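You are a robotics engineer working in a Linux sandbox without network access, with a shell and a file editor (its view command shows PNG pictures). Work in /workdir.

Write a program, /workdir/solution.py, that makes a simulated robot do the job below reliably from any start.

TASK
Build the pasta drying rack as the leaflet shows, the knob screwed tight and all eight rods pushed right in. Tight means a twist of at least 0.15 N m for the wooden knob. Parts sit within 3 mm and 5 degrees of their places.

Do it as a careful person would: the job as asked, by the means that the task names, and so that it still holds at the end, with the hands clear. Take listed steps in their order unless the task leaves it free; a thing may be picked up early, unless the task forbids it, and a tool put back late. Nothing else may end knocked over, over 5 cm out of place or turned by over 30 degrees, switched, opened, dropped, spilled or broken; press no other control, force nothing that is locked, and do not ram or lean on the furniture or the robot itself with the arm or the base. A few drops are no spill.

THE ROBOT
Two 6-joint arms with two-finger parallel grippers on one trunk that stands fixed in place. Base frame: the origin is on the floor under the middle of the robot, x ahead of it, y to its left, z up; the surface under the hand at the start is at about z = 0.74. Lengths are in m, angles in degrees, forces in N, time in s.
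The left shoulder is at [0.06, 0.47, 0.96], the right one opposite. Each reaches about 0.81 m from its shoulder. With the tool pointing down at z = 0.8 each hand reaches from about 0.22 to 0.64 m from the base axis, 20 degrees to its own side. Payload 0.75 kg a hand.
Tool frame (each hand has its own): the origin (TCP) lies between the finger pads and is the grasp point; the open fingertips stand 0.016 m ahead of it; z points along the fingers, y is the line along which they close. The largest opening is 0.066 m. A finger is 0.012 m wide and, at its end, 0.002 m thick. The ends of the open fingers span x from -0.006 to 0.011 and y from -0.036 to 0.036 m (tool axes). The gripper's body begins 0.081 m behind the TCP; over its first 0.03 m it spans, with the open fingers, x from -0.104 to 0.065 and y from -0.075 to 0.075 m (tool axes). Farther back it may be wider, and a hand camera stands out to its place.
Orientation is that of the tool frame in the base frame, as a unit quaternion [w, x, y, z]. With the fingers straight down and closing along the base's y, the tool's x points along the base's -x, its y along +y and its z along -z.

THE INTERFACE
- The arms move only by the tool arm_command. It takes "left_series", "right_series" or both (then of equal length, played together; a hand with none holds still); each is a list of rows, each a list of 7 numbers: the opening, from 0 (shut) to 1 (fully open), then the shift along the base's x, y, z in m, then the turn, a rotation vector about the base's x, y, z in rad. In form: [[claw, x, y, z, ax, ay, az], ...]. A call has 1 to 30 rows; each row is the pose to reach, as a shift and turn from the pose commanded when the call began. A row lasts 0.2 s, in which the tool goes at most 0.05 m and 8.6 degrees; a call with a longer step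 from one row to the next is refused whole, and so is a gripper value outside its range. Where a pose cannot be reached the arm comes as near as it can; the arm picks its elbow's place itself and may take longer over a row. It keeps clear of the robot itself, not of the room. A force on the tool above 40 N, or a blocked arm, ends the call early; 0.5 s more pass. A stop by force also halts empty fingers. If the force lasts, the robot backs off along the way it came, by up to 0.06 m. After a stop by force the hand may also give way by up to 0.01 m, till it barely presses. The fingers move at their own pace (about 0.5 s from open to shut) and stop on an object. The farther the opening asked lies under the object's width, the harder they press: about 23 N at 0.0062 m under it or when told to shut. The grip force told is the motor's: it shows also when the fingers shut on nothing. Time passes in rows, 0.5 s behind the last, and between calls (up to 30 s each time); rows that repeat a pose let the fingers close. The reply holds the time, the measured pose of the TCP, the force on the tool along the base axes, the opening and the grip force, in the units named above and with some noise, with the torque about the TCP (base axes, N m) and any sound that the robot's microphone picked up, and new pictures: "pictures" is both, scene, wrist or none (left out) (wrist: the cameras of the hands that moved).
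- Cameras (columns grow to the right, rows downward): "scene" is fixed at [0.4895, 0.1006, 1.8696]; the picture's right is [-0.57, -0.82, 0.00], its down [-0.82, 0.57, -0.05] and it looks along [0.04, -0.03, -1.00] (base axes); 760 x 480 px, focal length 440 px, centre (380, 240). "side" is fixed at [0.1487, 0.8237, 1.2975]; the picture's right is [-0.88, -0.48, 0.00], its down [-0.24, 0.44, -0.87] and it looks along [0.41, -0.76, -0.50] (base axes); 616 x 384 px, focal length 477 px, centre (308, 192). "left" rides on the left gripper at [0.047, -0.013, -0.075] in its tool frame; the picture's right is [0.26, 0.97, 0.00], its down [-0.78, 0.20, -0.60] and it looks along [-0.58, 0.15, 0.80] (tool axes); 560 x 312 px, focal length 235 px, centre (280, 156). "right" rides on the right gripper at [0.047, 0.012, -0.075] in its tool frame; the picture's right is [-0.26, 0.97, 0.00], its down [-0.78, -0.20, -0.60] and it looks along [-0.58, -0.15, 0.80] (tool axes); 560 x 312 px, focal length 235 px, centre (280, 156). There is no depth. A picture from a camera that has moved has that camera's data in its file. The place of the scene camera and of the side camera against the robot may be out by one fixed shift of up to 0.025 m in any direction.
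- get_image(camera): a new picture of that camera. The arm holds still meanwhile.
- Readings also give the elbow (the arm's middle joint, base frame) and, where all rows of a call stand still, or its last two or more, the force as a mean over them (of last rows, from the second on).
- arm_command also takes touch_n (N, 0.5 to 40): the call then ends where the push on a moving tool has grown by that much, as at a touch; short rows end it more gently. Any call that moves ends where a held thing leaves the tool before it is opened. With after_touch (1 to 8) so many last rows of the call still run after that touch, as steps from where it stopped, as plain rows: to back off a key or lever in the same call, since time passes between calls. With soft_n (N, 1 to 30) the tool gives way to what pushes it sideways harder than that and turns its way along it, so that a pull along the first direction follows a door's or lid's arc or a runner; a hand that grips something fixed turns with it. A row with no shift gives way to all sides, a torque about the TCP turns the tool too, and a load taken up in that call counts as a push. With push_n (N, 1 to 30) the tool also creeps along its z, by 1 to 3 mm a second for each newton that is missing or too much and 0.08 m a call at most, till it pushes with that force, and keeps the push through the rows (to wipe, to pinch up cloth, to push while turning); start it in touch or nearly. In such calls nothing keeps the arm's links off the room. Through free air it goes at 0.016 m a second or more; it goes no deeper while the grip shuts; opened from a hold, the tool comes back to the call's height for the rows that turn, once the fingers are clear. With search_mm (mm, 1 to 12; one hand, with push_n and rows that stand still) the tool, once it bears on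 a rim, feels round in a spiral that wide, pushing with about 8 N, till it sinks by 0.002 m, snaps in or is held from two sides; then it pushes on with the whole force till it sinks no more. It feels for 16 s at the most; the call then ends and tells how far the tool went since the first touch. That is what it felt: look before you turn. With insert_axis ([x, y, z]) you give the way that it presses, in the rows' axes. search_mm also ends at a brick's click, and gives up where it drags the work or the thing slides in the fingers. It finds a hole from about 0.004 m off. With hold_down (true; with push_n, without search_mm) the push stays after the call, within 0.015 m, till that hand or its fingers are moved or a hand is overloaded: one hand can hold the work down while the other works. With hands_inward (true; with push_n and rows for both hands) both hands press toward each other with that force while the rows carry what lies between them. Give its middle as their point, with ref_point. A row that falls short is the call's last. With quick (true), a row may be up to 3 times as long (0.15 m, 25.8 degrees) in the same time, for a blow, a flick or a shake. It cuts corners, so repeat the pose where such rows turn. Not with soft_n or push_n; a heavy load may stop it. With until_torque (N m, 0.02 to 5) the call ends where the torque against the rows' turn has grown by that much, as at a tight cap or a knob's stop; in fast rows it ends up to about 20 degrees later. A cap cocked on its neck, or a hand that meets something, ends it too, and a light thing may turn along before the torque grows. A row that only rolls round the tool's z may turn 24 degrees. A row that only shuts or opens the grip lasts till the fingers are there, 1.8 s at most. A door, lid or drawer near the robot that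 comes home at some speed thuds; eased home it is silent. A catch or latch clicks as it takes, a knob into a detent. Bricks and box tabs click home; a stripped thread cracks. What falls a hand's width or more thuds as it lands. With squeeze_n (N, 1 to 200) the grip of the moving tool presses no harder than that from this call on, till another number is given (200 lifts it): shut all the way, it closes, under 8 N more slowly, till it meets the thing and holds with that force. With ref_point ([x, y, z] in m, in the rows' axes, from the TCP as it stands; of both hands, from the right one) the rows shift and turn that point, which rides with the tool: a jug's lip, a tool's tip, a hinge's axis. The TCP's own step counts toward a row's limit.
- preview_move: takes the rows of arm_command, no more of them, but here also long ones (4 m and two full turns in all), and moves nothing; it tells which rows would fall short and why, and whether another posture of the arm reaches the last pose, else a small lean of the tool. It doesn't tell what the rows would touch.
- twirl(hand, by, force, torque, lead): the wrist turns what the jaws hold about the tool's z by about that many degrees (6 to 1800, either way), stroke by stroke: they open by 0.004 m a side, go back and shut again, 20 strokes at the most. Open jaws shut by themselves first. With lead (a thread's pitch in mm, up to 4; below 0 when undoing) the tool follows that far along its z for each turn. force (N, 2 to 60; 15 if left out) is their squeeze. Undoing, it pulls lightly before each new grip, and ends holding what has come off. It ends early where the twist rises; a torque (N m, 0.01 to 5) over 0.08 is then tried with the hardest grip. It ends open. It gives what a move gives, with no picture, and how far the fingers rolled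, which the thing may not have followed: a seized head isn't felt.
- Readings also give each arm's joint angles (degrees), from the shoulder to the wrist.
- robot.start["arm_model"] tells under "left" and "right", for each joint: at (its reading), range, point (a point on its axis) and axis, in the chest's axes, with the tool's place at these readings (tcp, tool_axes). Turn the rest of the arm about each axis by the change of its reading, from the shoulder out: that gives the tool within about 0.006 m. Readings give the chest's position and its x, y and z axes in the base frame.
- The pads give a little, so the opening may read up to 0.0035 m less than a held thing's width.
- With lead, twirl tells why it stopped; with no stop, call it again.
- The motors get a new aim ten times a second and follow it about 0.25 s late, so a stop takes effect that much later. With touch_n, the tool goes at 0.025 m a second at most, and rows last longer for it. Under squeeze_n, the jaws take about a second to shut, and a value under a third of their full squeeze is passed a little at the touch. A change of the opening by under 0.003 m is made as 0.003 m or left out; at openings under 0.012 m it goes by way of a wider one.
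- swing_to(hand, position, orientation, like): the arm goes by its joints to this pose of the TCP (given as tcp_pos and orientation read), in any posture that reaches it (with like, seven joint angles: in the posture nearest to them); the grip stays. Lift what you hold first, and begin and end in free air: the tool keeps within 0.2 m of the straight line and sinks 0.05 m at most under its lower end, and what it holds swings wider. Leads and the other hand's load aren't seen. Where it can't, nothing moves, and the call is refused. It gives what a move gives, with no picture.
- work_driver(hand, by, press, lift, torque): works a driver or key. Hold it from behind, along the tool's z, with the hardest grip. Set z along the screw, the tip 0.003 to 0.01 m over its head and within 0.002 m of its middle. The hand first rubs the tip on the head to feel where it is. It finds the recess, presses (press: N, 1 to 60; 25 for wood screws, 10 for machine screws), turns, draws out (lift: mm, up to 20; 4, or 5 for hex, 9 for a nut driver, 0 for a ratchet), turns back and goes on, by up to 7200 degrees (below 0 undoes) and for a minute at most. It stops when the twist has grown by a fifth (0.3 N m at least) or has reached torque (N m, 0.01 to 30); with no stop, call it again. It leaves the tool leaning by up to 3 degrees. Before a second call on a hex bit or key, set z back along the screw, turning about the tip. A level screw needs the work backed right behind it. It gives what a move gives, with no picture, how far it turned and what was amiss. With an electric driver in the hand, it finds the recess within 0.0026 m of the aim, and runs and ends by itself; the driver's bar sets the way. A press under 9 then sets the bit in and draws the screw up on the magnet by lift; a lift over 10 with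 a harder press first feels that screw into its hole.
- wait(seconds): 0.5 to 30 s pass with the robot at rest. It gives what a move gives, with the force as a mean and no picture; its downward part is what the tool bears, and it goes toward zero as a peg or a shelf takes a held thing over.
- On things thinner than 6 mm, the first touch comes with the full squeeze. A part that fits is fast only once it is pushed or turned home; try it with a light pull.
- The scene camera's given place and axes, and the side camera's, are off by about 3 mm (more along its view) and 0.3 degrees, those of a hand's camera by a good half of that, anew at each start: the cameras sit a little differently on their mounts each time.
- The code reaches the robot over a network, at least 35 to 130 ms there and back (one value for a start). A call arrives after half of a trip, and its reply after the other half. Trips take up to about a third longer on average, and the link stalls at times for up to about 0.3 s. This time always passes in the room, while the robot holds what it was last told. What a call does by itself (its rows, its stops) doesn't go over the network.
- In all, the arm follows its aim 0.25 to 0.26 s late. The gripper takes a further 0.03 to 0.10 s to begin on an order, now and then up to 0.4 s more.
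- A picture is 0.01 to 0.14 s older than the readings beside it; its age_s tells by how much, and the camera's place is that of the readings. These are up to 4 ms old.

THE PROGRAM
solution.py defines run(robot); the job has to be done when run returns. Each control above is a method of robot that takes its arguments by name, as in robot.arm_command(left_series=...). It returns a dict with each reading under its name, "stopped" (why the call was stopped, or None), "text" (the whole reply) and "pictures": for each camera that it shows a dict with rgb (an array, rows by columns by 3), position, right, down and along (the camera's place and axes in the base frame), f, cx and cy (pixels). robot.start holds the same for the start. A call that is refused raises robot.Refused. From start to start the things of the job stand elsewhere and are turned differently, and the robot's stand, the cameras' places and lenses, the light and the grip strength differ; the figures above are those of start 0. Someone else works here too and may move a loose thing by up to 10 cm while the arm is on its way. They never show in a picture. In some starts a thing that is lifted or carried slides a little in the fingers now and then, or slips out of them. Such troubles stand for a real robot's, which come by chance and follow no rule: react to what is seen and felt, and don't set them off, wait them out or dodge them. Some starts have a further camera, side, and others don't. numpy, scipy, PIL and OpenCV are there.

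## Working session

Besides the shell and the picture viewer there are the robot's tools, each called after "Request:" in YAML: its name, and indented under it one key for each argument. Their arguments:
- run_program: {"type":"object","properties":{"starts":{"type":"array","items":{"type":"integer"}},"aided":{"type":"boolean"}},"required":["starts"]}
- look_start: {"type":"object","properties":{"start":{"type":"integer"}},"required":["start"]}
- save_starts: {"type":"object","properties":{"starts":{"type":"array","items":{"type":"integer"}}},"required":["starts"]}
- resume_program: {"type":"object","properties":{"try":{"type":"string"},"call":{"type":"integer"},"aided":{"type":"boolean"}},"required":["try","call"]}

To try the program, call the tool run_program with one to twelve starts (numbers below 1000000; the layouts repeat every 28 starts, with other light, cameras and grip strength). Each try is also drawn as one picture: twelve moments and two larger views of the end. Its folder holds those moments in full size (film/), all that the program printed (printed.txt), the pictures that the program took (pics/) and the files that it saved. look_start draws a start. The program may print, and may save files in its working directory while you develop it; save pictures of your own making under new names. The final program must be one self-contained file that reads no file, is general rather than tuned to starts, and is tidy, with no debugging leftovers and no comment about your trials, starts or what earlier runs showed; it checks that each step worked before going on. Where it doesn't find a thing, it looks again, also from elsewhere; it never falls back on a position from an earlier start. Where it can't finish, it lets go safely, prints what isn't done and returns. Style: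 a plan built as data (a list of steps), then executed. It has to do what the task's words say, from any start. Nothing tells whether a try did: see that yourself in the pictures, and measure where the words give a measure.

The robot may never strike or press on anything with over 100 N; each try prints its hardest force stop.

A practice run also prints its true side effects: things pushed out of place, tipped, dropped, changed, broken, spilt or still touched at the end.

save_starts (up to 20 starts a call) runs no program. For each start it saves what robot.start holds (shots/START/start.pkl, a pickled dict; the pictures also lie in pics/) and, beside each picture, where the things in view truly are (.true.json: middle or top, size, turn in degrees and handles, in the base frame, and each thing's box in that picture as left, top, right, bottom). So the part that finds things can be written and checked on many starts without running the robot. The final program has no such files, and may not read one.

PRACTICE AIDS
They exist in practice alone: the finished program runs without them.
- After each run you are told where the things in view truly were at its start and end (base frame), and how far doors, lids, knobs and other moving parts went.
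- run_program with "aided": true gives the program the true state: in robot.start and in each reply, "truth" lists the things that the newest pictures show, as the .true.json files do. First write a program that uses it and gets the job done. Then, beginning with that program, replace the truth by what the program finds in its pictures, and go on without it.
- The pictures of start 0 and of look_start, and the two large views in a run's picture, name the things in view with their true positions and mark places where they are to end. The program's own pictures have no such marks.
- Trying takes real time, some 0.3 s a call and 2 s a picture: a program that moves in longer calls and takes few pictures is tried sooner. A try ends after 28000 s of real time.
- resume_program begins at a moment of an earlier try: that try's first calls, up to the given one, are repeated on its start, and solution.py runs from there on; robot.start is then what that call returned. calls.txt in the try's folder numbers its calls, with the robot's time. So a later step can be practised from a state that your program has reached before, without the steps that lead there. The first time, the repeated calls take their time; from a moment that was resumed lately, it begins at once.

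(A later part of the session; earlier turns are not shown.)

```bash
cd /workdir; cat dev/src/35_space.py dev/src/40_world.py
```

```text
# ---------------------------------------------------------------- keeping clear of things

def span(x, y, z):
    """A box from its limits in mm."""
    limits = np.array([sorted(x), sorted(y), sorted(z)]) / 1000
    return Pose(limits.mean(1)), (limits[:, 1] - limits[:, 0]) / 2


HAND_BODY = [span((-27, 27), (-76, 76), (-108, -78)), span((-33, 33), (-35, 35), (-215, -108)),
             span((-108, -52), (-24, 24), (-150, -96)), span((-52, -27), (-15, 15), (-150, -112)),
             span((27, 66), (-25, 25), (-104, -72))]
FINGER = [((-25, 25), (5, 29), (-78, -30)), ((-18, 17), (1, 22), (-30, -8)), ((-12, 12), (0, 14), (-8, 8)),
          ((-8, 8), (0, 8), (8, 15)), ((-6, 6), (0, 4), (15, 20))]
WRIST_BAND = 12 * DEG


def finger_boxes(opening):
    return [span(x, side * (np.array(y) + opening * 500), z) for side in (1, -1) for x, y, z in FINGER]


def limb(a, b, half):
    z = unit(b - a)
    y = unit([-z[1], z[0] + 1e-9, 0])
    return Pose((a + b) / 2, np.array([skew(y) @ z, y, z]).T), np.array([half, half, norm(b - a) / 2 + 0.02])


def placed(pose, boxes):
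    return [(pose @ at, half) for at, half in boxes]


def arm_boxes(arm, q, opening):
    """Boxes round the upper arm, the forearm, the hand's body and its fingers."""
    tool, points, _ = arm.chain.frames(q)
    points = points + arm.shift
    return [limb(points[1], points[2], 0.05), limb(points[2], points[3], 0.038)] + \
        placed(tool.shifted(arm.shift), HAND_BODY + finger_boxes(opening))


def stacked(boxes):
    return np.array([at.p for at, _ in boxes]), np.array([at.R for at, _ in boxes]), np.array([half for _, half in boxes])


def gaps_between(mine, theirs, most=0.08):
    """For each box of one stack, a lower bound on its distance from another stack; below 0 they overlap."""
    (p, R, a), (o, S, b) = mine, theirs
    beyond = np.maximum(np.abs(np.einsum("mij,nmi->nmj", S, p[:, None] - o)) - b, 0)
    i, j = np.nonzero(np.linalg.norm(beyond, axis=2) - np.linalg.norm(a, axis=1)[:, None] < most)
    A, B = R[i].transpose(0, 2, 1), S[j].transpose(0, 2, 1)
    crossed = A[:, :, None, [1, 2, 0]] * B[:, None, :, [2, 0, 1]] - A[:, :, None, [2, 0, 1]] * B[:, None, :, [1, 2, 0]]
    axes = np.concatenate([A, B, unit(crossed.reshape(-1, 9, 3) + 1e-9)], 1)
    apart = np.abs(axes @ (o[j] - p[i])[..., None]) - np.abs(axes @ R[i]) @ a[i][..., None] - np.abs(axes @ S[j]) @ b[j][..., None]
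    gaps = np.full(len(p), most)
    np.minimum.at(gaps, i, apart.max(1)[:, 0])
    return gaps


class Space:
    """The room that one arm has, with its fingers at an opening and perhaps a load."""

    SWEEP = np.array([0.65, 0.65, 0.5, 0.25, 0.3, 0.15])

    def __init__(self, arm, opening, obstacles, load=()):
        self.arm = arm
        self.kit = stacked([(at, half + 0.006) for at, half in HAND_BODY] + finger_boxes(opening) + list(load))
        self.obstacles = stacked(obstacles)
        self.low = np.maximum(arm.chain.low + 7 * DEG, np.array([-100, -70, 18, -180, -98, -180]) * DEG) + arm.zero
        self.high = np.minimum(arm.chain.high - 1.5 * DEG, np.array([100, 90, 155, 168, 108, 168]) * DEG) + arm.zero

    def gaps(self, q):
        tool, points, _ = self.arm.chain.frames(q)
        points = points + self.arm.shift
        limbs = stacked([limb(points[1], points[2], 0.056), limb(points[2], points[3], 0.044)])
        kit = tool(self.kit[0]) + self.arm.shift, tool.R @ self.kit[1], self.kit[2]
        return gaps_between([np.concatenate(pair) for pair in zip(limbs, kit)], self.obstacles)

    def gap(self, q):
        return self.gaps(q).min()

    def awkward(self, q):
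        """How near the joints are to a straight wrist, a straight elbow or their limits."""
        shortfalls = np.r_[(30 * DEG - abs(q[4])) / (10 * DEG), (58 * DEG - q[2]) / (14 * DEG),
                           1 - np.minimum(q - self.low, self.high - q) / (15 * DEG)]
        return float((np.maximum(shortfalls, 0) ** 2).sum())

    def rate(self, poses, least=0.0015, limit=np.inf):
        """The cost of passing through the poses in the best posture, and the joint angles at each; or None."""
        best = None
        for first in self.arm.postures(poses[0]):
            chain = [first]
            for pose in poses[1:]:
                chain += [q for q in self.arm.postures(pose) if q[4] * first[4] > 0 and np.abs(q - chain[-1]).max() < 1.3]
            if len(chain) < len(poses) or not all(self.allows(q) and abs(q[4]) > WRIST_BAND for q in chain):
                continue
            cost = max(map(self.awkward, chain))
            if cost < limit:
                gaps = np.min([self.gaps(q) for q in chain], 0)
                cost += (max(0, 0.02 - gaps[:2 + len(HAND_BODY)].min()) / 0.01) ** 2
                if gaps.min() > least and cost < limit:
                    best, limit = (cost, chain), cost
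        return best

    def allows(self, q):
        return bool(np.all(q > self.low) and np.all(q < self.high))

    def length(self, a, b):
        return np.linalg.norm((b - a) * self.SWEEP, axis=-1)

    def advance(self, a, b, margin):
        """The share of the way from a to b that keeps the margin."""
        length, share, good = max(self.length(a, b), 1e-6), 0.0, 0.0
        while True:
            spare = self.gap(a + (b - a) * share) - margin(a + (b - a) * share)
            if spare < 0 or share == 1:
                return good if spare < 0 else 1.0
            good, share = share, min(1.0, share + max(0.7 * spare, 0.008) / length)

    def route(self, start, goal, clearance=0.025):
        """Joint angles to pass, in straight joint moves, by two random trees that grow together."""
        ends = [(q, self.gap(q) - 0.002) for q in (start, goal)]

        def margin(q):
            return min(clearance, *(gap + 0.15 * self.length(q, end) for end, gap in ends))

        def cleared(a, b):
            return self.advance(a, b, margin) == 1

        if cleared(start, goal):
            return [start, goal]
        random = np.random.default_rng(1)
        trees = [[[start]], [[goal]]]
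        for count in range(900):
            grown, other = trees[count % 2], trees[1 - count % 2]
            middle = start + (goal - start) * random.random()
            aim = middle + random.normal(size=6) * random.uniform(0.02, 0.1 + count / 1500) / self.SWEEP
            aim, tips = np.clip(aim - (0, 0.15, 0, 0, 0, 0), self.low, self.high), []
            for tree in (grown, other):
                branch = tree[int(np.argmin(self.length(np.array([way[-1] for way in tree]), aim)))]
                share = self.advance(branch[-1], aim, margin)
                if share == 0:
                    break
                aim = branch[-1] + (aim - branch[-1]) * share
                tree.append(branch + [aim])
                tips.append(tree[-1])
            if len(tips) == 2 and share == 1:
                path = tips[0] + tips[1][-2::-1]
                return self.shortened(path if count % 2 == 0 else path[::-1], cleared, random)
        raise Trouble(f"the {self.arm.name} arm finds no free way")

    def shortened(self, path, cleared, random):
        for _ in range(40):
            if len(path) > 2:
                i, j = sorted(random.choice(len(path) - 1, 2, replace=False))
                a, b = (path[k] + (path[k + 1] - path[k]) * np.clip(random.uniform(-0.5, 1.5), 0, 1) for k in (i, j))
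                if cleared(a, b):
                    path = path[:i + 1] + [a, b] + path[j + 1:]
                    path = path[:1] + [q for before, q in zip(path, path[1:]) if self.length(before, q) > 1e-9]
        kept = path[:1]
        for q, after in zip(path[1:], path[2:]):
            if not cleared(kept[-1], after):
                kept.append(q)
        return kept + path[-1:]

    def travel(self, goal):
        """Moves the arm to the joint angles; where the wrist is nearly straight it has to go by its joints."""
        arm, path, run = self.arm, self.route(self.arm.aim, goal), []
        for a, b in zip(path, path[1:]):
            count = int(max(self.length(a, b) / 0.04, np.abs(b - a).max() / (7 * DEG))) + 1
            run += [a + (b - a) * (i + 1) / count for i in range(count)]
        stretches = [(straight, list(part)) for straight, part in
                     itertools.groupby(zip([arm.aim] + run, run), lambda step: min(abs(q[4]) for q in step) < WRIST_BAND)]
        for straight, steps in stretches:
            stretch = [q for _, q in steps]
            stops = [arm.swing(q) for q in stretch[::-5][::-1]] if straight else [arm.follow(stretch)]
            if any(stops) or np.abs(arm.q - arm.aim).max() > 12 * DEG:
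                arm.rest()
                raise Trouble(f"the {arm.name} arm was held up on its way")


# ---------------------------------------------------------------- what the robot knows of the room

TABLE = 0.74
FURNITURE = [span((100, 1400), (-1200, 1200), (300, 1000 * TABLE)), span((-300, 190), (-700, 700), (300, 850))]
VIEW_JITTER = spread(0.6, 0.6, 0.13, 0.13)
GRIP_DEPTH = 0.008
PLAY = {"post": spread(0.2, 0.4, 0.5, 0.7), "pale hub": spread(0.25, 0.4, 0.5, 1.2), "dark hub": spread(0.25, 0.5, 0.5, 1.2),
        "spacer": spread(0.25, 0.4, 0.5, 1.2), "knob": spread(0.3, 3, 0.7, 0), "rod": spread(0.2, 2, 1.2, 0)}


def camera_pose(picture):
    U, _, V = np.linalg.svd(np.array([picture["right"], picture["down"], picture["along"]], float).T)
    return Pose(picture["position"], U @ V)


class Thing:
    """A thing on the table, or carried by a hand or another thing, from which its place then counts."""

    def __init__(self, name, place):
        self.name, self.place, self.carrier, self.seat = name, place, None, None
        self.kind = name.rstrip("0123456789 ")
        self.shape = SHAPES[self.kind]

    @property
    def pose(self):
        return self.place if self.carrier is None else self.carrier.pose @ self.place

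    @property
    def arm(self):
        return self.carrier if isinstance(self.carrier, Arm) else None

    def pose_in(self, view):
        return view.tools[self.arm.name] @ self.place if self.arm else self.pose

    def hand_over(self, carrier, seat=None):
        pose = self.pose
        self.carrier, self.seat = carrier, seat
        self.place = pose if carrier is None else carrier.pose.inv() @ pose

    def freedom(self, wide):
        """The unknown of its place, and how that moves it; 'wide' widens the ways in which it can slide."""
        if self.arm:
            swivel = 2.0 * wide if self.kind == "knob" else 0.7
            unknown = Unknown(np.r_[np.array([1.5 * wide, 0.5, 1.5 * wide]) / 1000, np.array([swivel, 1.5 * wide, swivel]) * DEG])
            return unknown, carried(self.place.shifted(-GRIP_DEPTH * UP))
        if self.carrier is None:
            unknown = Unknown(spread(2 * wide, 0.8, 0.3 if self.kind != "post" else 0.7, min(1.0 * wide, 15)))
            return unknown, carried(Pose(R=self.place.R))
        unknown = Unknown(PLAY[self.kind])
        pivot = Pose((0, 0, ROD_LENGTH / 2 * np.sign(self.place.p @ self.place.R[:, 2]) if self.kind == "rod" else 0))
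        unknown.expected = np.linalg.solve(carried(pivot), self.place.step_to(self.seat))
        return unknown, carried(pivot)


class Shot:
    """A picture with the joint readings of its moment."""

    def __init__(self, world, name, picture):
        self.name, self.picture = name, picture
        self.joints = {hand: arm.read_q() for hand, arm in world.arms.items()}
        self.openings = {hand: arm.opening for hand, arm in world.arms.items()}
        if name in HANDS:
            chain, q = world.arms[name].chain, self.joints[name]
            tool, read = camera_pose(picture) @ world.told_mounts[name].inv(), chain.pose(q)
            J = chain.jacobian(q, read.p)
            miss = np.r_[tool.p - read.p, rotvec(tool.R @ read.R.T)]
            self.joints[name] = q + J.T @ np.linalg.solve(J @ J.T + 1e-4 * np.eye(6), miss)


class World:
    """Where the cameras and the things are."""

    def __init__(self, link):
        self.link = link
        self.arms = {hand: Arm(link, hand) for hand in HANDS}
        pictures = link.reading["pictures"]
        self.told_mounts = {hand: arm.read_pose().inv() @ camera_pose(pictures[hand]) for hand, arm in self.arms.items()}
        self.mounts = dict(self.told_mounts)
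        self.overhead = camera_pose(pictures["scene"])
        self.things = {}

    def other(self, arm):
        return next(other for other in self.arms.values() if other is not arm)

    def held(self, arm):
        return [thing for thing in self.things.values() if thing.arm is arm]

    def shoot(self, name):
        return Shot(self, name, self.link.call("get_image", camera=name)["pictures"][name])

    def view(self, shot):
        """The shot as the present calibration explains it."""
        joints = {hand: shot.joints[hand] + arm.zero for hand, arm in self.arms.items()}
        tools = {hand: arm.chain.pose(joints[hand]).shifted(arm.shift) for hand, arm in self.arms.items()}
        view = View(shot.picture, tools[shot.name] @ self.mounts[shot.name] if shot.name in HANDS else self.overhead)
        view.name, view.tools, view.joints = shot.name, tools, joints
        for hand, arm in self.arms.items():
            if hand == shot.name:
                view.mask_fingers(tools[hand], shot.openings[hand])
            else:
                view.solids += arm_boxes(arm, joints[hand], shot.openings[hand])
        return view

    def look(self, name):
        return self.view(self.shoot(name))

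    def sighting(self, view, camera, guesses):
        """What a fit needs to find the guessed things in the view; all others only hide them."""
        view = copy.copy(view)
        view.solids = view.solids + [box for thing in self.things.values() if thing not in guesses
                                     for box in placed(thing.pose_in(view), thing.shape.solids)]
        return view, camera, [(thing.name, thing.shape, guess) for thing, guess in guesses.items()]

    def locate(self, views, things, wide=1.0):
        """Fits the things to the views, as the first view's arm has it; the fit's 'places' are the result."""
        things = list(things)
        for thing in things:
            if isinstance(thing.carrier, Thing) and thing.carrier not in things:
                things.append(thing.carrier)
        guesses = {thing: Guess(thing.place, terms=[thing.freedom(wide)]) for thing in things}
        for thing, guess in guesses.items():
            guess.parent = guesses.get(thing.carrier)
        cameras = {name: Unknown(spread(1.5, 1.5, 0.25, 0.25)) for name in {view.name for view in views} - {views[0].name}}
        sightings = []
        for view in views:
            here = {thing: Guess(thing.place, None, Guess(view.tools[thing.arm.name]), guess.terms) if thing.arm else guess
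                    for thing, guess in guesses.items()}
            terms = [(cameras[view.name], np.eye(6))] if view.name in cameras else []
            sightings.append(self.sighting(view, Guess(view.camera, terms=terms), here))
        fit = Fit(sightings).search()
        fit.places = {thing: guess.relative() for thing, guess in guesses.items()}
        note("locate", [v.name for v in views], wide, {t.name: (round(fit.match.get(t.name, 0), 2), round(fit.seen.get(t.name, 0)), (g.terms[0][0].value / spread(1, 1, 1, 1)).round(1).tolist()) for t, g in guesses.items()})
        keep_fit(fit, "locate")
        return fit

    def see(self, views, wanted, others=(), wides=(1.0, 4.0)):
        """Updates the things' places from the views; tells whether the wanted ones were found."""
        for wide in wides:
            fit = self.locate(views, [*wanted, *others], wide)
            if all(fit.match.get(thing.name, 0) > 0.5 and fit.seen[thing.name] > 10 for thing in wanted):
                for thing, place in fit.places.items():
                    thing.place = place
                return True
        return False

    def obstacles(self, arm, ignore=(), other_at=None):
        """Boxes round all that the arm has to keep clear of."""
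        other = self.other(arm)
        boxes = FURNITURE + [box for thing in self.things.values() if not thing.arm and thing not in ignore
                             for box in placed(thing.pose, thing.shape.bulk)]
        for q in [other.aim] if other_at is None else other_at:
            boxes += [(at, half + 0.006) for at, half in arm_boxes(other, q, other.opening)]
            boxes += [box for thing in self.held(other) for box in placed(other.tool(q) @ thing.place, thing.shape.bulk)]
        return boxes

    def space(self, arm, ignore=(), opening=None, other_at=None):
        load = [box for thing in self.held(arm) if thing not in ignore for box in placed(thing.place, thing.shape.bulk)]
        return Space(arm, arm.opening if opening is None else opening, self.obstacles(arm, ignore, other_at), load)

    def travel(self, arm, q):
        arm.force = np.zeros(3)
        self.space(arm).travel(q)

    def park(self, arm):
        """Draws the arm back to its own side, out of the overhead camera's way."""
        pose = Pose((0.27, arm.chain.shoulder[1] * 1.1, 1.08), tool_axes(-arm.chain.sense * 15 * DEG, 30 * DEG))
        self.travel(arm, arm.solve(pose, np.zeros(6)))
```

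```bash
cd /workdir; cat dev/src/50_calibrate.py dev/src/60_hands.py
```

```text
# ---------------------------------------------------------------- finding the arms' and cameras' errors

ZERO_SPREAD = np.array([1.2, 0.6, 0.6, 3.0, 1.8, 3.0]) * DEG
ARM_SPREAD = np.r_[ZERO_SPREAD, np.full(3, 0.003)]
OVERHEAD_SPREAD = spread(13, 13, 0.35, 0.35)


def lying(thing, across, spin):
    """Spread of a thing that lies on the table, in its own axes."""
    if thing.kind == "rod":
        return np.r_[np.array([across, 0.1, across]) / 1000, 0.03 * DEG, spin * DEG, 0]
    return spread(across, 0.05, 0.02, spin)


def by_arm_errors(arm, view):
    """How the hand camera's pose changes with the joints' zeros and the arm's place."""
    camera = view.camera
    J = np.c_[arm.chain.jacobian(view.joints[arm.name], camera.p - arm.shift), np.eye(6, 3)]
    return np.kron(np.eye(2), camera.R.T) @ J


class Calibration:
    """Looks at the things with all cameras and finds what makes the pictures agree."""

    SIGHTS = [("foot", 0, 10, 0, 0.24), ("rest", 0, 15, 0, 0.2), ("foot", 25, 35, -30, 0.17),
              ("foot", -30, 30, 70, 0.2), ("foot", -35, 45, 150, 0.22), ("rest", -20, 5, -80, 0.17)]

    def __init__(self, world):
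        self.world, self.shots = world, []
        self.marks = [thing for thing in world.things.values() if len(thing.shape.edges) and thing.kind != "leaflet"]
        self.doubt = np.diag(np.r_[ARM_SPREAD, ARM_SPREAD, 0.013, 0.013] ** 2)

    def find_mount(self, hand, shots):
        """The hand camera's place, from the fingers in its pictures."""
        mount = Guess(self.world.told_mounts[hand], spread(1.6, 3.0, 0.17, 0.17))
        sightings = [(View(shot.picture, mount.base), mount, [("fingers", finger_shape(shot.openings[hand]), Guess(Pose()))])
                     for shot in shots]
        if Fit(sightings).search().match.get("fingers", 0) > 0.4:
            self.world.mounts[hand] = mount.pose()

    def posture(self, arm, sight):
        """Joint angles from which the hand's camera has about this sight."""
        kind, azimuth, tilt, roll, distance = sight
        things = [thing for thing in self.world.things.values() if thing.kind == kind]
        point = min((thing.pose.p for thing in things), key=lambda p: norm(p - arm.chain.shoulder))
        space, side = self.world.space(arm), arm.chain.sense
        for farther, steeper in itertools.product((0, 0.04, 0.08), (0, 12, 24)):
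            R = tool_axes(heading(point - arm.chain.shoulder) + side * azimuth * DEG, (tilt + steeper) * DEG, side * roll * DEG)
            for q in arm.postures(Pose(point - R @ (-0.04, 0, distance + farther), R)):
                if space.allows(q) and q[4] > 20 * DEG and space.gap(q) > 0.05:
                    return q
        return None

    def locate_camera(self, shot):
        """Searches for the things in one picture and learns from it; tells whether they were there."""
        world, arm = self.world, self.world.arms[shot.name]
        view = world.view(shot)
        H = np.zeros((6, 20))
        first = 9 * HANDS.index(arm.name)
        H[:, first:first + 9] = by_arm_errors(arm, view)
        H[:3, 18:] = -view.camera.R.T[:, :2]
        noise = np.diag(spread(2.5, 4, 0.5, 0.4) ** 2)
        step, root = Unknown(np.ones(6)), np.linalg.cholesky(H @ self.doubt @ H.T + noise)
        camera = Guess(view.camera, terms=[(step, root)])
        Fit([world.sighting(view, camera, {thing: Guess(thing.pose) for thing in self.marks})]).search(6)
        fit = Fit([world.sighting(view, camera, {thing: Guess(thing.pose, lying(thing, 1.5, 1)) for thing in self.marks})]).refine()
        note("cal view", shot.name, round(fit.score), step.value, {str(k): round(v, 2) for k, v in fit.match.items()})
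        keep_fit(fit, "cal")
        if fit.score < 40:
            return False
        gain = self.doubt @ H.T @ np.linalg.inv(H @ self.doubt @ H.T + noise + root @ step.doubt @ root.T)
        change = gain @ root @ step.value
        self.doubt -= gain @ H @ self.doubt
        for i, each in enumerate(world.arms.values()):
            each.correct(change[9 * i:9 * i + 9])
        world.overhead = world.overhead.shifted((*change[18:], 0))
        for thing in world.things.values():
            thing.place = thing.place.shifted((*change[18:], 0))
        return True

    def adjust(self):
        """Fits the arms' errors, the overhead camera and the things to all pictures at once."""
        world = self.world
        errors = {hand: Unknown(ARM_SPREAD) for hand in HANDS}
        for hand, arm in world.arms.items():
            errors[hand].expected = -np.r_[arm.zero, arm.shift]
        overhead = Guess(world.overhead, OVERHEAD_SPREAD)
        overhead.own.expected = world.overhead.step_to(camera_pose(self.shots[0].picture))
        guesses = {thing: Guess(thing.pose, lying(thing, 4, 3)) for thing in self.marks}
        sightings = []
        for view in map(world.view, self.shots):
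            camera = overhead if view.name == "scene" else Guess(
                view.camera, VIEW_JITTER, terms=[(errors[view.name], by_arm_errors(world.arms[view.name], view))])
            sightings.append(world.sighting(view, camera, guesses))
        fit = Fit(sightings).refine((5, 4, 3, 2, 2))
        for hand, arm in world.arms.items():
            arm.correct(errors[hand].value)
        world.overhead = overhead.pose()
        for thing, guess in guesses.items():
            thing.place = guess.pose()
        note("adjust", {str(k): round(v, 2) for k, v in fit.match.items()})
        return fit

    def run(self, overview):
        world = self.world
        self.shots = [overview]
        for arm in world.arms.values():
            shots = [world.shoot(arm.name)]
            self.find_mount(arm.name, shots)
            for sight in self.SIGHTS:
                q = self.posture(arm, sight)
                if q is not None:
                    world.travel(arm, q)
                    shots.append(world.shoot(arm.name))
                    if self.locate_camera(shots[-1]):
                        self.shots.append(shots[-1])
            self.find_mount(arm.name, shots)
            world.park(arm)
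            if sum(shot.name == arm.name for shot in self.shots) < 3:
                raise Trouble(f"the {arm.name} camera does not find the parts")
        self.adjust()
        return self.adjust()


# ---------------------------------------------------------------- taking things and putting them together

WIDTHS = {"post": 2 * POST_HALF, "pale hub": 2 * HUB_HALF, "dark hub": 2 * HUB_HALF, "spacer": 2 * SPACER_HALF,
          "knob": 0.032, "rod": 2 * ROD_RADIUS}
GRIP_POINTS = {"post": (0.08, 0.115, 0.148), "pale hub": (HUB_HEIGHT / 2,), "dark hub": (HUB_HEIGHT / 2,),
               "spacer": (SPACER_HEIGHT / 2,), "knob": (0.021,), "rod": (-0.03, 0.0, 0.03)}
STAND_OFF = 0.055


def open_for(thing):
    return min(FULL_OPENING, WIDTHS[thing.kind] + (0.02 if thing.kind == "rod" else 0.035))


def backed(tool, distance):
    return tool.shifted(-distance * tool.R[:, 2])


def grasps(thing):
    """Poses of the tool, in the thing's axes, that close the fingers level on it."""
    pose, axis = thing.pose, thing.pose.R[:, 2]
    if thing.kind not in ("rod", "knob"):
        across = [side * pose.R[:, i] for side in (1, -1) for i in (0, 1) if abs(pose.R[2, i]) < 0.3]
    elif abs(axis[2]) > 0.9:
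        across = [rz(angle * DEG)[:, 0] for angle in range(0, 360, 30)]
    else:
        across = [side * unit(np.cross(UP, axis)) for side in (1, -1)]
    for y, height, tilt in itertools.product(across, GRIP_POINTS[thing.kind], np.arange(-90, 91, 10) * DEG):
        z = unit(np.cross(y, UP)) * np.sin(tilt) - UP * np.cos(tilt)
        z = unit(z - y * (y @ z))
        tool = backed(Pose(pose((0, 0, height)), np.c_[np.cross(y, z), y, z]), GRIP_DEPTH)
        floor = TABLE + (0.0075 if thing.kind == "rod" else 0.0035)
        lowest = tool([(x, 0, 0.02) for x in (-0.006, 0.006)] + [(x, 0, 0.008) for x in (-0.012, 0.012)])[:, 2].min()
        yield pose.inv() @ tool.shifted(max(0, floor - lowest) * UP)


class Joint:
    """Where a thing goes: its possible seats on a carrier, the way it goes in, and how far."""

    def __init__(self, carrier, seats, inward, depth, mouth, tilt=None):
        self.carrier, self.seats, self.depth, self.tilt = carrier, seats, depth, tilt
        self.way, self.mouth = np.array(inward, float), np.array(mouth, float)

    @property
    def inward(self):
        return self.carrier.pose.R @ self.way

    def tool(self, seat, grasp, short=0.0):
        """The tool's pose when the thing is that far short of its seat."""
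        return (self.carrier.pose @ seat @ grasp).shifted(-short * self.inward)

    def tools(self, seat, grasp):
        home = self.tool(seat, grasp)
        return [self.tool(seat, grasp, self.depth + 0.025), home, backed(home, 0.04)]

    def dislike(self, tool):
        """How far the tool is from the tilt at which its camera sees the joint best."""
        if self.tilt is None:
            return 0.0
        wanted, tolerance = self.tilt
        return ((np.arctan2(-tool.R[2, 0], -tool.R[2, 2]) - wanted) / tolerance) ** 2


class Hands:
    """Picking, placing and joining, each under the cameras' eyes."""

    def __init__(self, world):
        self.world = world

    def best_seat(self, space, joint, grasp, limit=np.inf):
        best = None
        for seat in joint.seats:
            tools = joint.tools(seat, grasp)
            dislike = joint.dislike(tools[1])
            rated = dislike < limit and space.rate(tools, limit=limit - dislike)
            if rated:
                limit = rated[0] + dislike
                best = limit, seat, rated[1]
        return best

    def plan(self, thing, joint, arms):
        """The cheapest (cost, arm, grasp) that suits both the pick and the joint; or None."""
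        best, limit = None, 25.0
        for arm in arms:
            space = self.world.space(arm, [thing], open_for(thing), other_at=[])
            picks = [(space.rate(self.pick_tools(thing, grasp)), grasp) for grasp in grasps(thing)]
            for cost, grasp in sorted([(rated[0], grasp) for rated, grasp in picks if rated], key=lambda pick: pick[0]):
                seated = cost < limit and self.best_seat(space, joint, grasp, limit - cost)
                if seated:
                    limit = cost + seated[0]
                    best = limit, arm, grasp
        return best

    def pick_tools(self, thing, grasp):
        tool = thing.pose @ grasp
        return [backed(tool, STAND_OFF), tool, tool.shifted(0.05 * UP)]

    def pick(self, arm, thing, grasp):
        world = self.world
        arm.set_opening(open_for(thing))
        rated = world.space(arm, [thing]).rate(self.pick_tools(thing, grasp))
        if not rated:
            raise Trouble(f"the {thing.name} is out of reach")
        world.travel(arm, rated[1][0])
        beside = [other for other in world.things.values() if other.kind == thing.kind == "rod" and other is not thing
                  and other.carrier is None and norm(other.pose.p - thing.pose.p) < 0.15]
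        for back, within in ((STAND_OFF, None), (0.028, 0.0015), (0, 0.001)):
            if within:
                arm.settle(backed(thing.pose @ grasp, back), within)
            if not world.see([world.look(arm.name)], [thing], beside, (1.5, 4) if back else (0.7,)) and back:
                raise Trouble(f"the {thing.name} is not where it was")
        if abs(arm.pose.local((thing.pose @ grasp).p)[1]) > 0.0012:
            arm.settle(thing.pose @ grasp)
        state(arm, "before closing")
        arm.set_opening(0)
        state(arm, "closed")
        if abs(arm.opening - WIDTHS[thing.kind] + 0.001) > 0.004:
            raise Trouble(f"the fingers did not close on the {thing.name}")
        thing.hand_over(arm)
        thing.place = thing.place.shifted(-thing.place(thing.place.local((0, 0, GRIP_DEPTH)) * UP)[1] * EY)
        arm.glide(arm.target.shifted(0.05 * UP), 0.006)
        state(arm, "lifted")

    def vantage(self, watcher, point, things, ahead, other_at=None):
        """Joint angles from which the watcher's camera sees the things round the point, best from the 'ahead' side."""
        world = self.world
        space = world.space(watcher, opening=FULL_OPENING, other_at=other_at)
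        screens = [box for q in other_at or [world.other(watcher).aim]
                   for box in arm_boxes(world.other(watcher), q, world.other(watcher).opening)]
        mount, choices = world.mounts[watcher.name], []
        for azimuth, tilt, roll, distance in itertools.product(range(-90, 91, 18), (0, 15, 30, 45, 60), (0, 50, -50), (0.06, 0.1, 0.15)):
            R = tool_axes(heading(point - watcher.chain.shoulder) + azimuth * DEG, tilt * DEG, roll * DEG)
            tool = Pose(point - R @ (-0.01, 0, distance), R)
            choices.append((ahead(unit(tool(mount.p) - point)) + (distance / 0.12) ** 2 + (roll / 100) ** 2, tool))
        best, limit = None, 30.0
        for cost, tool in sorted(choices, key=lambda choice: choice[0]):
            rated = cost < limit and space.rate([tool], 0.02, limit - cost)
            if rated:
                eye = tool(mount.p)
                solids = screens + [box for thing in world.things.values() if not thing.arm
                                    for box in placed(thing.pose, thing.shape.solids)]
                for shape, pose in things:
                    points = pose(shape.outline(pose.local(eye), 0.02)[0])
                    points = points[np.linalg.norm(points - point, axis=1) < 0.06]
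                    cost += 6 * (hidden(eye, points, solids).mean() if len(points) else 1)
                if cost + rated[0] < limit:
                    best, limit = rated[1][0], cost + rated[0]
        return best

    def misfit(self, thing, joint, seat):
        """How far the held thing is short of its seat, how far off to the side at the mouth, and its slant."""
        wanted = joint.carrier.pose @ seat
        mouth = joint.carrier.pose(joint.mouth)
        miss = thing.pose(wanted.local(mouth + joint.depth * joint.inward)) - mouth - joint.depth * joint.inward
        short = -miss @ joint.inward
        slant = rotvec(thing.pose.R @ wanted.R.T)
        if thing.kind in ("rod", "knob"):
            slant = np.cross(slant, joint.inward)
        return short, norm(miss + short * joint.inward), norm(slant)

    def present(self, arm, thing, joint, context, side):
        """Brings the held thing to just before its joint, watched by both hands' cameras; gives its seat."""
        world, watcher = self.world, self.world.other(arm)
        seated = self.best_seat(world.space(arm, [thing], other_at=[]), joint, thing.place.inv())
        if not seated:
            raise Trouble(f"the {thing.name} cannot be brought to its place as it is held")
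        _, seat, chain = seated
        near = joint.tool(seat, thing.place.inv(), joint.depth + 0.004)
        sights = [(thing.shape, near @ thing.place), (joint.carrier.shape, joint.carrier.pose)]
        q = self.vantage(watcher, joint.carrier.pose(joint.mouth), sights, side, [arm.solve(near, chain[0]), *chain[:2]])
        world.travel(arm, chain[0])
        if q is not None:
            world.travel(watcher, q)
        for look in range(5):
            views = [world.look(arm.name)] + ([world.look(watcher.name)] if q is not None else [])
            if not world.see(views, [thing, joint.carrier], context):
                raise Trouble(f"the {thing.name} and its place are not both to be seen")
            short, aside, slant = self.misfit(thing, joint, seat)
            note("misfit", (short - joint.depth) * 1e3, aside * 1e3, slant / DEG)
            if look and aside < 0.0008 and slant < 1 * DEG:
                break
            arm.settle(joint.tool(seat, thing.place.inv(), joint.depth + (0.004 if look or aside < 0.006 else 0.012)))
        return seat
```

```bash
cd /workdir; for f in devlog common e5 e7 e8 mk load fits pics; do echo "#### $f"; cat dev/$f.py; done
```

```text
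#### devlog


# ---- development logging (not part of the final program)
import pickle, time, traceback, os, base64, zlib
np.set_printoptions(precision=2, suppress=True, linewidth=200)
LOG = []
_TXT = []
_FITS = []
def note(*a):
    _TXT.append(f"[{len(LOG)-1}] " + " ".join(str(x) for x in a))
def draw(fit, i=0, sc=2, crop=None):
    view, camera, bodies = fit.sightings[i]
    px, n, *_ = fit.samples(view, camera, bodies, 3)
    im = cv2.resize(view.image.clip(0, 255).astype(np.uint8)[..., ::-1], None, fx=sc, fy=sc, interpolation=cv2.INTER_CUBIC)
    if len(px):
        d, c = view.find_edges(px, n, 2)
        for p, dd, cc in zip(px, d, c):
            cv2.circle(im, tuple(np.round((p + .5) * sc - .5).astype(int)), 0 if sc < 2 else 1, (0, 255, 0) if cc > .4 and abs(dd) < .8 else (255, 0, 255), -1)
        if crop:
            m = np.clip((px.mean(0) * sc - np.array(crop) / 2), 0, np.array(im.shape[1::-1]) - crop).astype(int); im = im[m[1]:m[1] + crop[1], m[0]:m[0] + crop[0]]
    elif crop: im = im[:crop[1], :crop[0]]
    return im
def keep_fit(fit, tag):
    for i in range(len(fit.sightings)):
        im = draw(fit, i, 2); cv2.putText(im, f'{len(LOG)-1} {tag}', (5, 30), 0, 1, (0, 255, 255), 2)
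        _FITS.append((len(LOG) - 1, tag, cv2.imencode('.jpg', im, [cv2.IMWRITE_JPEG_QUALITY, 80])[1].tobytes()))
class Recorder:
    def __init__(s, robot):
        s._r = robot; s.start = robot.start; s.Refused = robot.Refused
        LOG.append(('start', {}, s._slim(robot.start)))
    def _slim(s, r):
        r = dict(r)
        r['pictures'] = {k: {**{a: b for a, b in v.items() if a != 'rgb'}, 'png': cv2.imencode('.webp', v['rgb'], [cv2.IMWRITE_WEBP_QUALITY, 97])[1].tobytes()} for k, v in r.get('pictures', {}).items()}
        return r
    def __getattr__(s, name):
        def f(**k):
            r = getattr(s._r, name)(**k); LOG.append((name, k, s._slim(r)))
            if r.get('stopped'): note('STOP', name, r['stopped'])
            return r
        return f
def _flat(o):
    if isinstance(o, Pose): return ('P', o.p.tolist(), o.R.tolist())
    if isinstance(o, np.ndarray): return ('A', o.tolist())
    if isinstance(o, Arm): return ('arm', o.name)
    if isinstance(o, Thing): return ('thing', o.name)
    if isinstance(o, dict): return ('D', [(_flat(k), _flat(v)) for k, v in o.items()])
    if isinstance(o, (list, tuple)): return ('L', [_flat(v) for v in o])
    return ('V', o.item() if isinstance(o, np.generic) else o)
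def _unflat(t, W):
    k = t[0]
    return Pose(t[1], t[2]) if k == 'P' else np.array(t[1]) if k == 'A' else W.arms[t[1]] if k == 'arm' else W.things[t[1]] if k == 'thing' else \
        {_unflat(a, W): _unflat(b, W) for a, b in t[1]} if k == 'D' else [_unflat(v, W) for v in t[1]] if k == 'L' else t[1]
STATES = {}
def checkpoint(W, tag):
    skip = ('link', 'chain', 'shape', 'arms', 'things')
    f = lambda o: {k: _flat(v) for k, v in vars(o).items() if k not in skip}
    STATES[len(LOG) - 1 + CALL0[0]] = dict(tag=tag, world=f(W), arms={h: f(a) for h, a in W.arms.items()}, things={n: f(t) for n, t in W.things.items()},
                                model={k: W.link.reading[k] for k in ('arm_model', 'chest position')})
    note('CHECKPOINT', tag, len(LOG) - 1 + CALL0[0])
CALL0 = [0]
def restore(link, S):
    CALL0[0] = S['call']; link.reading.update(S['model'])
    W = World.__new__(World); W.link = link; W.arms = {h: Arm(link, h) for h in HANDS}; W.things = {n: Thing(n, Pose()) for n in S['things']}
    for o, d in [(W, S['world'])] + [(W.arms[h], S['arms'][h]) for h in HANDS] + [(W.things[n], d) for n, d in S['things'].items()]:
        for k, v in d.items():
            if k != 'arm': setattr(o, k, _unflat(v, W))
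    return W
def truth_things(T):
    out = {}; rods = []
    for t in T:
        n = t['name']; p = np.array(t['centre']); R = rz(t['yaw'] * DEG)
        if n in ('rod rest', 'post holder'): continue
        if n == 'rod': rods.append(Pose(p, R @ rx(np.pi / 2))); continue
        n = {'marble foot': 'foot', 'square post': 'post', 'green spacer': 'spacer', 'wooden knob': 'knob'}.get(n, n)
        p[2] = .77 if n == 'post' else .74; out[n] = Pose(p, R)
    if 'post' in out: out['holder'] = out['post'].shifted(-.03 * UP)
    rods.sort(key=lambda P: -P.p[1])
    for i, P in enumerate(rods): out[f'rod {i+1}'] = P
    for i in range(len(rods) // 4):
        g = rods[4 * i:4 * i + 4]; out[f'rest {i+1}'] = Pose(np.mean([P.p for P in g], 0) * (1, 1, 0) + .74 * UP, rz(heading(g[0].R[:, 2])))
    return out
def truth_of(W, name):
    n = {'foot': 'marble foot', 'post': 'square post', 'spacer': 'green spacer', 'knob': 'wooden knob'}.get(name, name.rstrip('0123456789 '))
    c = [t for t in W.link.reading.get('truth', []) if t['name'] == n]
    t = min(c, key=lambda t: norm(t['centre'] - W.things[name].pose.p)) if c else None
    return t and (t['centre'], t['yaw'], t['tilt'], t['foot_top_z'])
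def save_log():
    pickle.dump(LOG, open('log.pkl', 'wb')); open('notes.txt', 'w').write("\n".join(_TXT) + "\n")
    pickle.dump(STATES, open('states.pkl', 'wb')); pickle.dump(_FITS, open('fits.pkl', 'wb'))
def run(robot):
    t0 = time.time(); link = Link(Recorder(robot))
    try:
        experiment(restore(link, RESUME) if RESUME else World(link))
    except Exception:
        note(traceback.format_exc()); print(traceback.format_exc()[-600:])
    finally:
        note('real', round(time.time() - t0), 'cpu', round(time.process_time()), 'sim', link.reading['time_s']); save_log()
RESUME = None
#### common
def from_truth(W):
    T = truth_things(W.link.reading['truth']); T['leaflet'] = Pose((.72, -.05, .74))
    W.things = {n: Thing(n, P) for n, P in T.items()}
def closeup(W, arm, point, az, tilt, roll, dist, x=0.0, gap=.02):
    sp = W.space(arm)
    for far in (0, .02, .04):
        R = tool_axes(heading(point - arm.chain.shoulder) + az * DEG, tilt * DEG, roll * DEG)
        for q in arm.postures(Pose(point - R @ (x, 0, dist + far), R)):
            if sp.allows(q) and sp.gap(q) > gap:
                W.travel(arm, q); W.link.call('wait', seconds=.5); v = W.look(arm.name); note('closeup', point, az, tilt, roll, dist + far); return v
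    note('no closeup', point, az, tilt, roll, dist)
def state(arm, tag=''):
    r = arm.link.reading; qc = arm.chain.nearest(arm.command, arm.read_q())
    note(tag, arm.name, 'miss', (arm.pose.p - arm.target.p) * 1e3, 'rot', rotvec(arm.pose.R @ arm.target.R.T) / DEG, 'F', r[arm.name + '_ft_force'], 'M', r[arm.name + '_moment'],
         'dq', None if qc is None else (qc - arm.read_q()) / DEG, 'open', round(arm.opening * 1e3, 1), r[arm.name + '_gripper_force'])
def find(W, view, thing, across=3, spin=3, tag='find'):
    g = Guess(thing.pose, spread(across, 1.0, .3, spin) if thing.kind != 'rod' else np.r_[np.array([across, 1, across]) / 1e3, .3 * DEG, spin * DEG, 0])
    f = Fit([W.sighting(view, Guess(view.camera), {thing: g})]).search(); keep_fit(f, tag)
    note(tag, thing.name, round(f.match.get(thing.name, 0), 2), round(f.score), g.own.value / spread(1, 1, 1, 1)); thing.place = g.pose(); return f
#### e5
def from_truth(W):
    T = truth_things(W.link.reading['truth']); T['leaflet'] = Pose((.72, -.05, .74))
    W.things = {n: Thing(n, P) for n, P in T.items()}
def experiment(W):
    from_truth(W)
    for a in W.arms.values(): W.park(a)
    shot = W.shoot('scene'); from_truth(W); T = truth_things(W.link.reading['truth'])
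    C = Calibration(W); cam = Guess(W.overhead, OVERHEAD_SPREAD)
    f = Fit([W.sighting(W.view(shot), cam, {t: Guess(t.pose) for t in C.marks})]).search(); keep_fit(f, 'scene'); W.overhead = cam.pose()
    f = C.run(shot)
    for h, a in W.arms.items(): note(h, a.zero / DEG, a.shift * 1e3, (W.mounts[h].p - W.told_mounts[h].p) * 1e3)
    note('jitter', np.sqrt(np.mean([c.own.value ** 2 for v, c, b in f.sightings[1:]], 0)) / spread(1, 1, 1, 1))
    note({n: ((W.things[n].pose.p - P.p) * 1e3).round(1).tolist() for n, P in T.items()})
    checkpoint(W, 'calibrated')
#### e7
def experiment(W):
    L, R = W.arms['left'], W.arms['right']; T = W.things; foot = T['foot']
    for a in (L, R):
        a.force = np.zeros(3); a.trim = {1: np.zeros(6), -1: np.zeros(6)}; a.swing(a.aim)
    def steep(a, p):
        az = heading(p - a.chain.shoulder)
        for tilt in range(0, 60, 1):
            Rt = tool_axes(az, tilt * DEG); P = Pose(p - Rt[:, 2] * .02, Rt); qs = [q for q in a.postures(P) if abs(q[3]) < 1 and q[2] > 38 * DEG]
            if qs: return P
    for a, d, N in ((L, rz(135 * DEG)[:, 0], 12), (R, rz(135 * DEG)[:, 0], 10), (L, rz(-135 * DEG)[:, 0], 10)):
        a.set_opening(.066)
        P = steep(a, foot.pose.p + FOOT_HEIGHT * UP); note('tilt', 180 - P.lean / DEG)
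        W.travel(a, a.solve(P.shifted(-.06 * P.R[:, 2] + .01 * UP), np.zeros(6))); a.settle(a.target, .001); state(a, 'stand'); find(W, W.look(a.name), foot, 15, 5)
        P = steep(a, foot.pose.p + FOOT_HEIGHT * UP); a.set_opening(0)
        a.settle(P.shifted(-.012 * P.R[:, 2])); state(a, 'above')
        P = P.shifted(.008 * P.R[:, 2]); a.glide(P, .003, free=False); state(a, 'in')
        for n in (.5, 1):
            a.force = -N * n * UP; a.glide(P, free=False); state(a, f'press {n*N}')
        for n in (5, 10):
            a.force = -N * UP + n * d; a.glide(P, free=False); state(a, f'pull {n}'); note(truth_of(W, 'foot'))
        for s in (.01, .02, .04, .06):
            a.glide(P.shifted(d * s), .004, free=False); state(a, f'drag {s}'); note(truth_of(W, 'foot'))
        a.force = np.zeros(3); a.rest(); a.glide(a.pose, free=False); foot.place = foot.place.shifted(d * .05); a.glide(a.pose.shifted(-.06 * P.R[:, 2])); a.set_opening(.066)
        find(W, W.look(a.name), foot, 25, 8); W.park(a)
    checkpoint(W, 'dragged')
#### e8
def upright_seats(height, turn=0.0, flips=()):
    return [Pose((0, 0, height + lift), rz(turn + i * np.pi / 2) @ R) for i in range(4) for lift, R in [(0, np.eye(3)), *flips]]
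def elevation(wanted, tol): return lambda d: ((np.arcsin(d[2]) - wanted * DEG) / (tol * DEG)) ** 2
def lower(H, arm, thing, joint, seat, shorts, forces):
    for short in shorts:
        arm.press(joint.tool(seat, thing.place.inv(), short), (0, 0, 0)); note('short', short * 1e3, np.array(H.misfit(thing, joint, seat)) * (1e3, 1e3, 1 / DEG)); state(arm)
    for f in forces:
        arm.press(arm.target, f * joint.inward); note('force', f, np.array(H.misfit(thing, joint, seat)) * (1e3, 1e3, 1 / DEG), truth_of(H.world, thing.name)); state(arm)
def experiment(W):
    L, R = W.arms['left'], W.arms['right']; T = W.things; foot = T['foot']; H = Hands(W)
    T['leaflet'].place = Pose((.7, -.15, .74))
    for a in (L, R):
        a.force = np.zeros(3); a.trim = {1: np.zeros(6), -1: np.zeros(6)}; a.swing(a.aim)
    def steep(a, p):
        az = heading(p - a.chain.shoulder)
        for tilt in range(0, 60, 1):
            Rt = tool_axes(az, tilt * DEG); P = Pose(p - Rt[:, 2] * .02, Rt); qs = [q for q in a.postures(P) if abs(q[3]) < 1 and q[2] > 42 * DEG]
            if qs: return P
    a = R; goal = np.array([.34, -.035, .764]); P = steep(a, foot.pose.p + FOOT_HEIGHT * UP)
    W.travel(a, a.solve(backed(P, .06).shifted(.01 * UP), np.zeros(6))); W.see([W.look(a.name)], [foot], wides=(2, 15))
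    top = foot.pose.p + FOOT_HEIGHT * UP; P = steep(a, top); a.set_opening(0); d = unit(goal - top)
    a.settle(backed(P, .012)); a.press(backed(P, -.009), (0, 0, 0)); a.press(a.target, -10 * UP); state(a, 'in')
    for k in (.33, .66, 1):
        a.press(backed(steep(a, top + (goal - top) * k), -.009), -10 * UP + 13 * d, .005); state(a, 'drag'); note(truth_of(W, 'foot'))
    a.press(a.pose, (0, 0, 0)); a.glide(backed(a.pose, .07)); a.set_opening(.066); foot.place = foot.place.shifted(goal - top)
    W.see([W.look(a.name)], [foot], wides=(5, 15)); W.park(a); checkpoint(W, 'dragged')
    post = T['post']; J = Joint(foot, upright_seats(FOOT_HEIGHT), -UP, TENON_LENGTH, (0, 0, FOOT_HEIGHT))
    cost, arm, g = H.plan(post, J, [L, R]); note('plan', cost, arm.name, g.p, g.R)
    H.pick(arm, post, g); W.see([W.look(arm.name)], [post]); checkpoint(W, 'post picked')
    seat = H.present(arm, post, J, [], elevation(25, 20)); checkpoint(W, 'post presented'); note(truth_of(W, 'post'), truth_of(W, 'foot'))
    lower(H, arm, post, J, seat, (.016, .012, .006, 0), (4, 8, 12, 18)); W.look('right'); note(truth_of(W, 'post')); checkpoint(W, 'post in')
#### mk
# mk.py exp [run call] -> solution.py
import sys,glob,pickle
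s=''.join(open(f).read() for f in sorted(glob.glob('/workdir/dev/src/*.py')) if '90_' not in f)+open('/workdir/dev/devlog.py').read()
if len(sys.argv)>2:
    S=pickle.load(open(sorted(glob.glob(f'/workdir/runs/{sys.argv[2]}*'))[0]+'/states.pkl','rb')); c=int(sys.argv[3])
    s+='RESUME = '+repr({**S[c],'call':c})+'\n'
s+=open('/workdir/dev/common.py').read()+open(f'/workdir/dev/{sys.argv[1]}.py').read(); compile(s,'solution.py','exec'); open('/workdir/solution.py','w').write(s)
#### load
import glob,sys
for _f in sorted(glob.glob('/workdir/dev/src/*.py'))+['/workdir/dev/devlog.py']: exec(compile(open(_f).read(),_f,'exec'))
import json
def note(*a): print(*a)
def dec(p):
    if 'rgb' not in p: p['rgb']=cv2.imdecode(np.frombuffer(p['png'],np.uint8),1)
    return p
def sheet(ims,cols,out='/workdir/pics/m1.png'):
    h=max(i.shape[0] for i in ims);w=max(i.shape[1] for i in ims);S=np.zeros((h*((len(ims)+cols-1)//cols),w*cols,3),np.uint8)
    for k,i in enumerate(ims): S[k//cols*h:k//cols*h+i.shape[0],k%cols*w:k%cols*w+i.shape[1]]=i
    cv2.imwrite(out,S)
class Lk:
    def __init__(s,st): s.reading=dict(st)
def rundir(r): return sorted(glob.glob(f'/workdir/runs/{r}*'))[0]
def getlog(r): return pickle.load(open(rundir(r)+'/log.pkl','rb'))
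def world_at(r,c):
    S=pickle.load(open(rundir(r)+'/states.pkl','rb')); L=getlog(r); lk=Lk(L[0][2]); return restore(lk,{**S[c],'call':c}),L
def view_at(W,L,i,cam=None):
    for n,k,r in L[:i+1]: W.link.reading.update(r)
    cam=cam or L[i][1].get('camera') or list(L[i][2]['pictures'])[0]
    return W.view(Shot(W,cam,dec(L[i][2]['pictures'][cam])))
#### fits
# fits.py run cols scale [tag | call numbers]
from load import *
F=pickle.load(open(rundir(sys.argv[1])+'/fits.pkl','rb')); sel=sys.argv[4:]; sc=float(sys.argv[3])
sheet([cv2.resize(cv2.imdecode(np.frombuffer(b,np.uint8),1),None,fx=sc,fy=sc,interpolation=cv2.INTER_AREA) for c,t,b in F if not sel or t in sel or str(c) in sel],int(sys.argv[2]))
#### pics
# pics.py run cols scale call[:camera][:x0,y0,x1,y1]...
from load import *
L=getlog(sys.argv[1]); sc=float(sys.argv[3]); ims=[]
for a in sys.argv[4:]:
    a=a.split(':'); P=L[int(a[0])][2]['pictures']
    for c,p in P.items():
        if len(a)>1 and a[1] and a[1]!=c: continue
        im=dec(p)['rgb'][...,::-1]
        if len(a)>2: x0,y0,x1,y1=map(int,a[2].split(',')); im=im[y0:y1,x0:x1]
        im=cv2.resize(im,None,fx=sc,fy=sc,interpolation=cv2.INTER_CUBIC if sc>1 else cv2.INTER_AREA); cv2.putText(im,f'{a[0]} {c}',(5,18),0,.6,(0,255,255),2); ims.append(im)
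sheet(ims,int(sys.argv[2]))
```

Request:
resume_program:
  try: "009_start10"
  call: 38
  aided: true

```text
start 10: the program ran to its end; ended at 242 s after 61 calls; force stops 0; side effects: sp post is still touched; picture: runs/012_start10/film.png
truly, at the start (base frame, m): marble foot middle [0.506, 0.003, 0.752], turned 2.0 degrees; square post middle [0.716, 0.16, 0.886], turned -76.0 degrees; pale hub middle [0.534, -0.144, 0.753], turned 9.0 degrees; green spacer middle [0.626, -0.103, 0.751], turned -174.0 degrees; dark hub middle [0.579, 0.181, 0.753], turned 166.0 degrees; rod middle [0.407, 0.342, 0.76], turned -91.0 degrees; rod middle [0.406, 0.302, 0.76], turned -91.0 degrees; rod middle [0.405, 0.262, 0.76], turned -91.0 degrees; rod middle [0.404, 0.222, 0.76], turned -91.0 degrees; rod middle [0.488, -0.27, 0.76], turned -94.0 degrees; rod middle [0.485, -0.31, 0.76], turned -94.0 degrees; rod middle [0.482, -0.35, 0.76], turned -94.0 degrees; rod middle [0.479, -0.39, 0.76], turned -94.0 degrees; wooden knob middle [0.63, -0.369, 0.755], turned -165.0 degrees; rod rest middle [0.406, 0.282, 0.749], turned -91.0 degrees; rod rest middle [0.483, -0.33, 0.749], turned -94.0 degrees
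truly, at the end (base frame, m): marble foot middle [0.345, -0.04, 0.752], turned -5.0 degrees; square post middle [0.345, -0.04, 0.88], turned 175.0 degrees; pale hub middle [0.534, -0.144, 0.753], turned 9.0 degrees; green spacer middle [0.626, -0.103, 0.751], turned -174.0 degrees; dark hub middle [0.579, 0.181, 0.753], turned 166.0 degrees; rod middle [0.407, 0.342, 0.76], turned -91.0 degrees; rod middle [0.406, 0.302, 0.76], turned -91.0 degrees; rod middle [0.405, 0.262, 0.76], turned -91.0 degrees; rod middle [0.404, 0.222, 0.76], turned -91.0 degrees; rod middle [0.488, -0.27, 0.76], turned -94.0 degrees; rod middle [0.485, -0.31, 0.76], turned -94.0 degrees; rod middle [0.482, -0.35, 0.76], turned -94.0 degrees; rod middle [0.479, -0.39, 0.76], turned -94.0 degrees; wooden knob middle [0.63, -0.369, 0.755], turned -165.0 degrees; rod rest middle [0.483, -0.33, 0.749], turned -94.0 degrees; rod rest middle [0.406, 0.282, 0.749], turned -91.0 degrees
```

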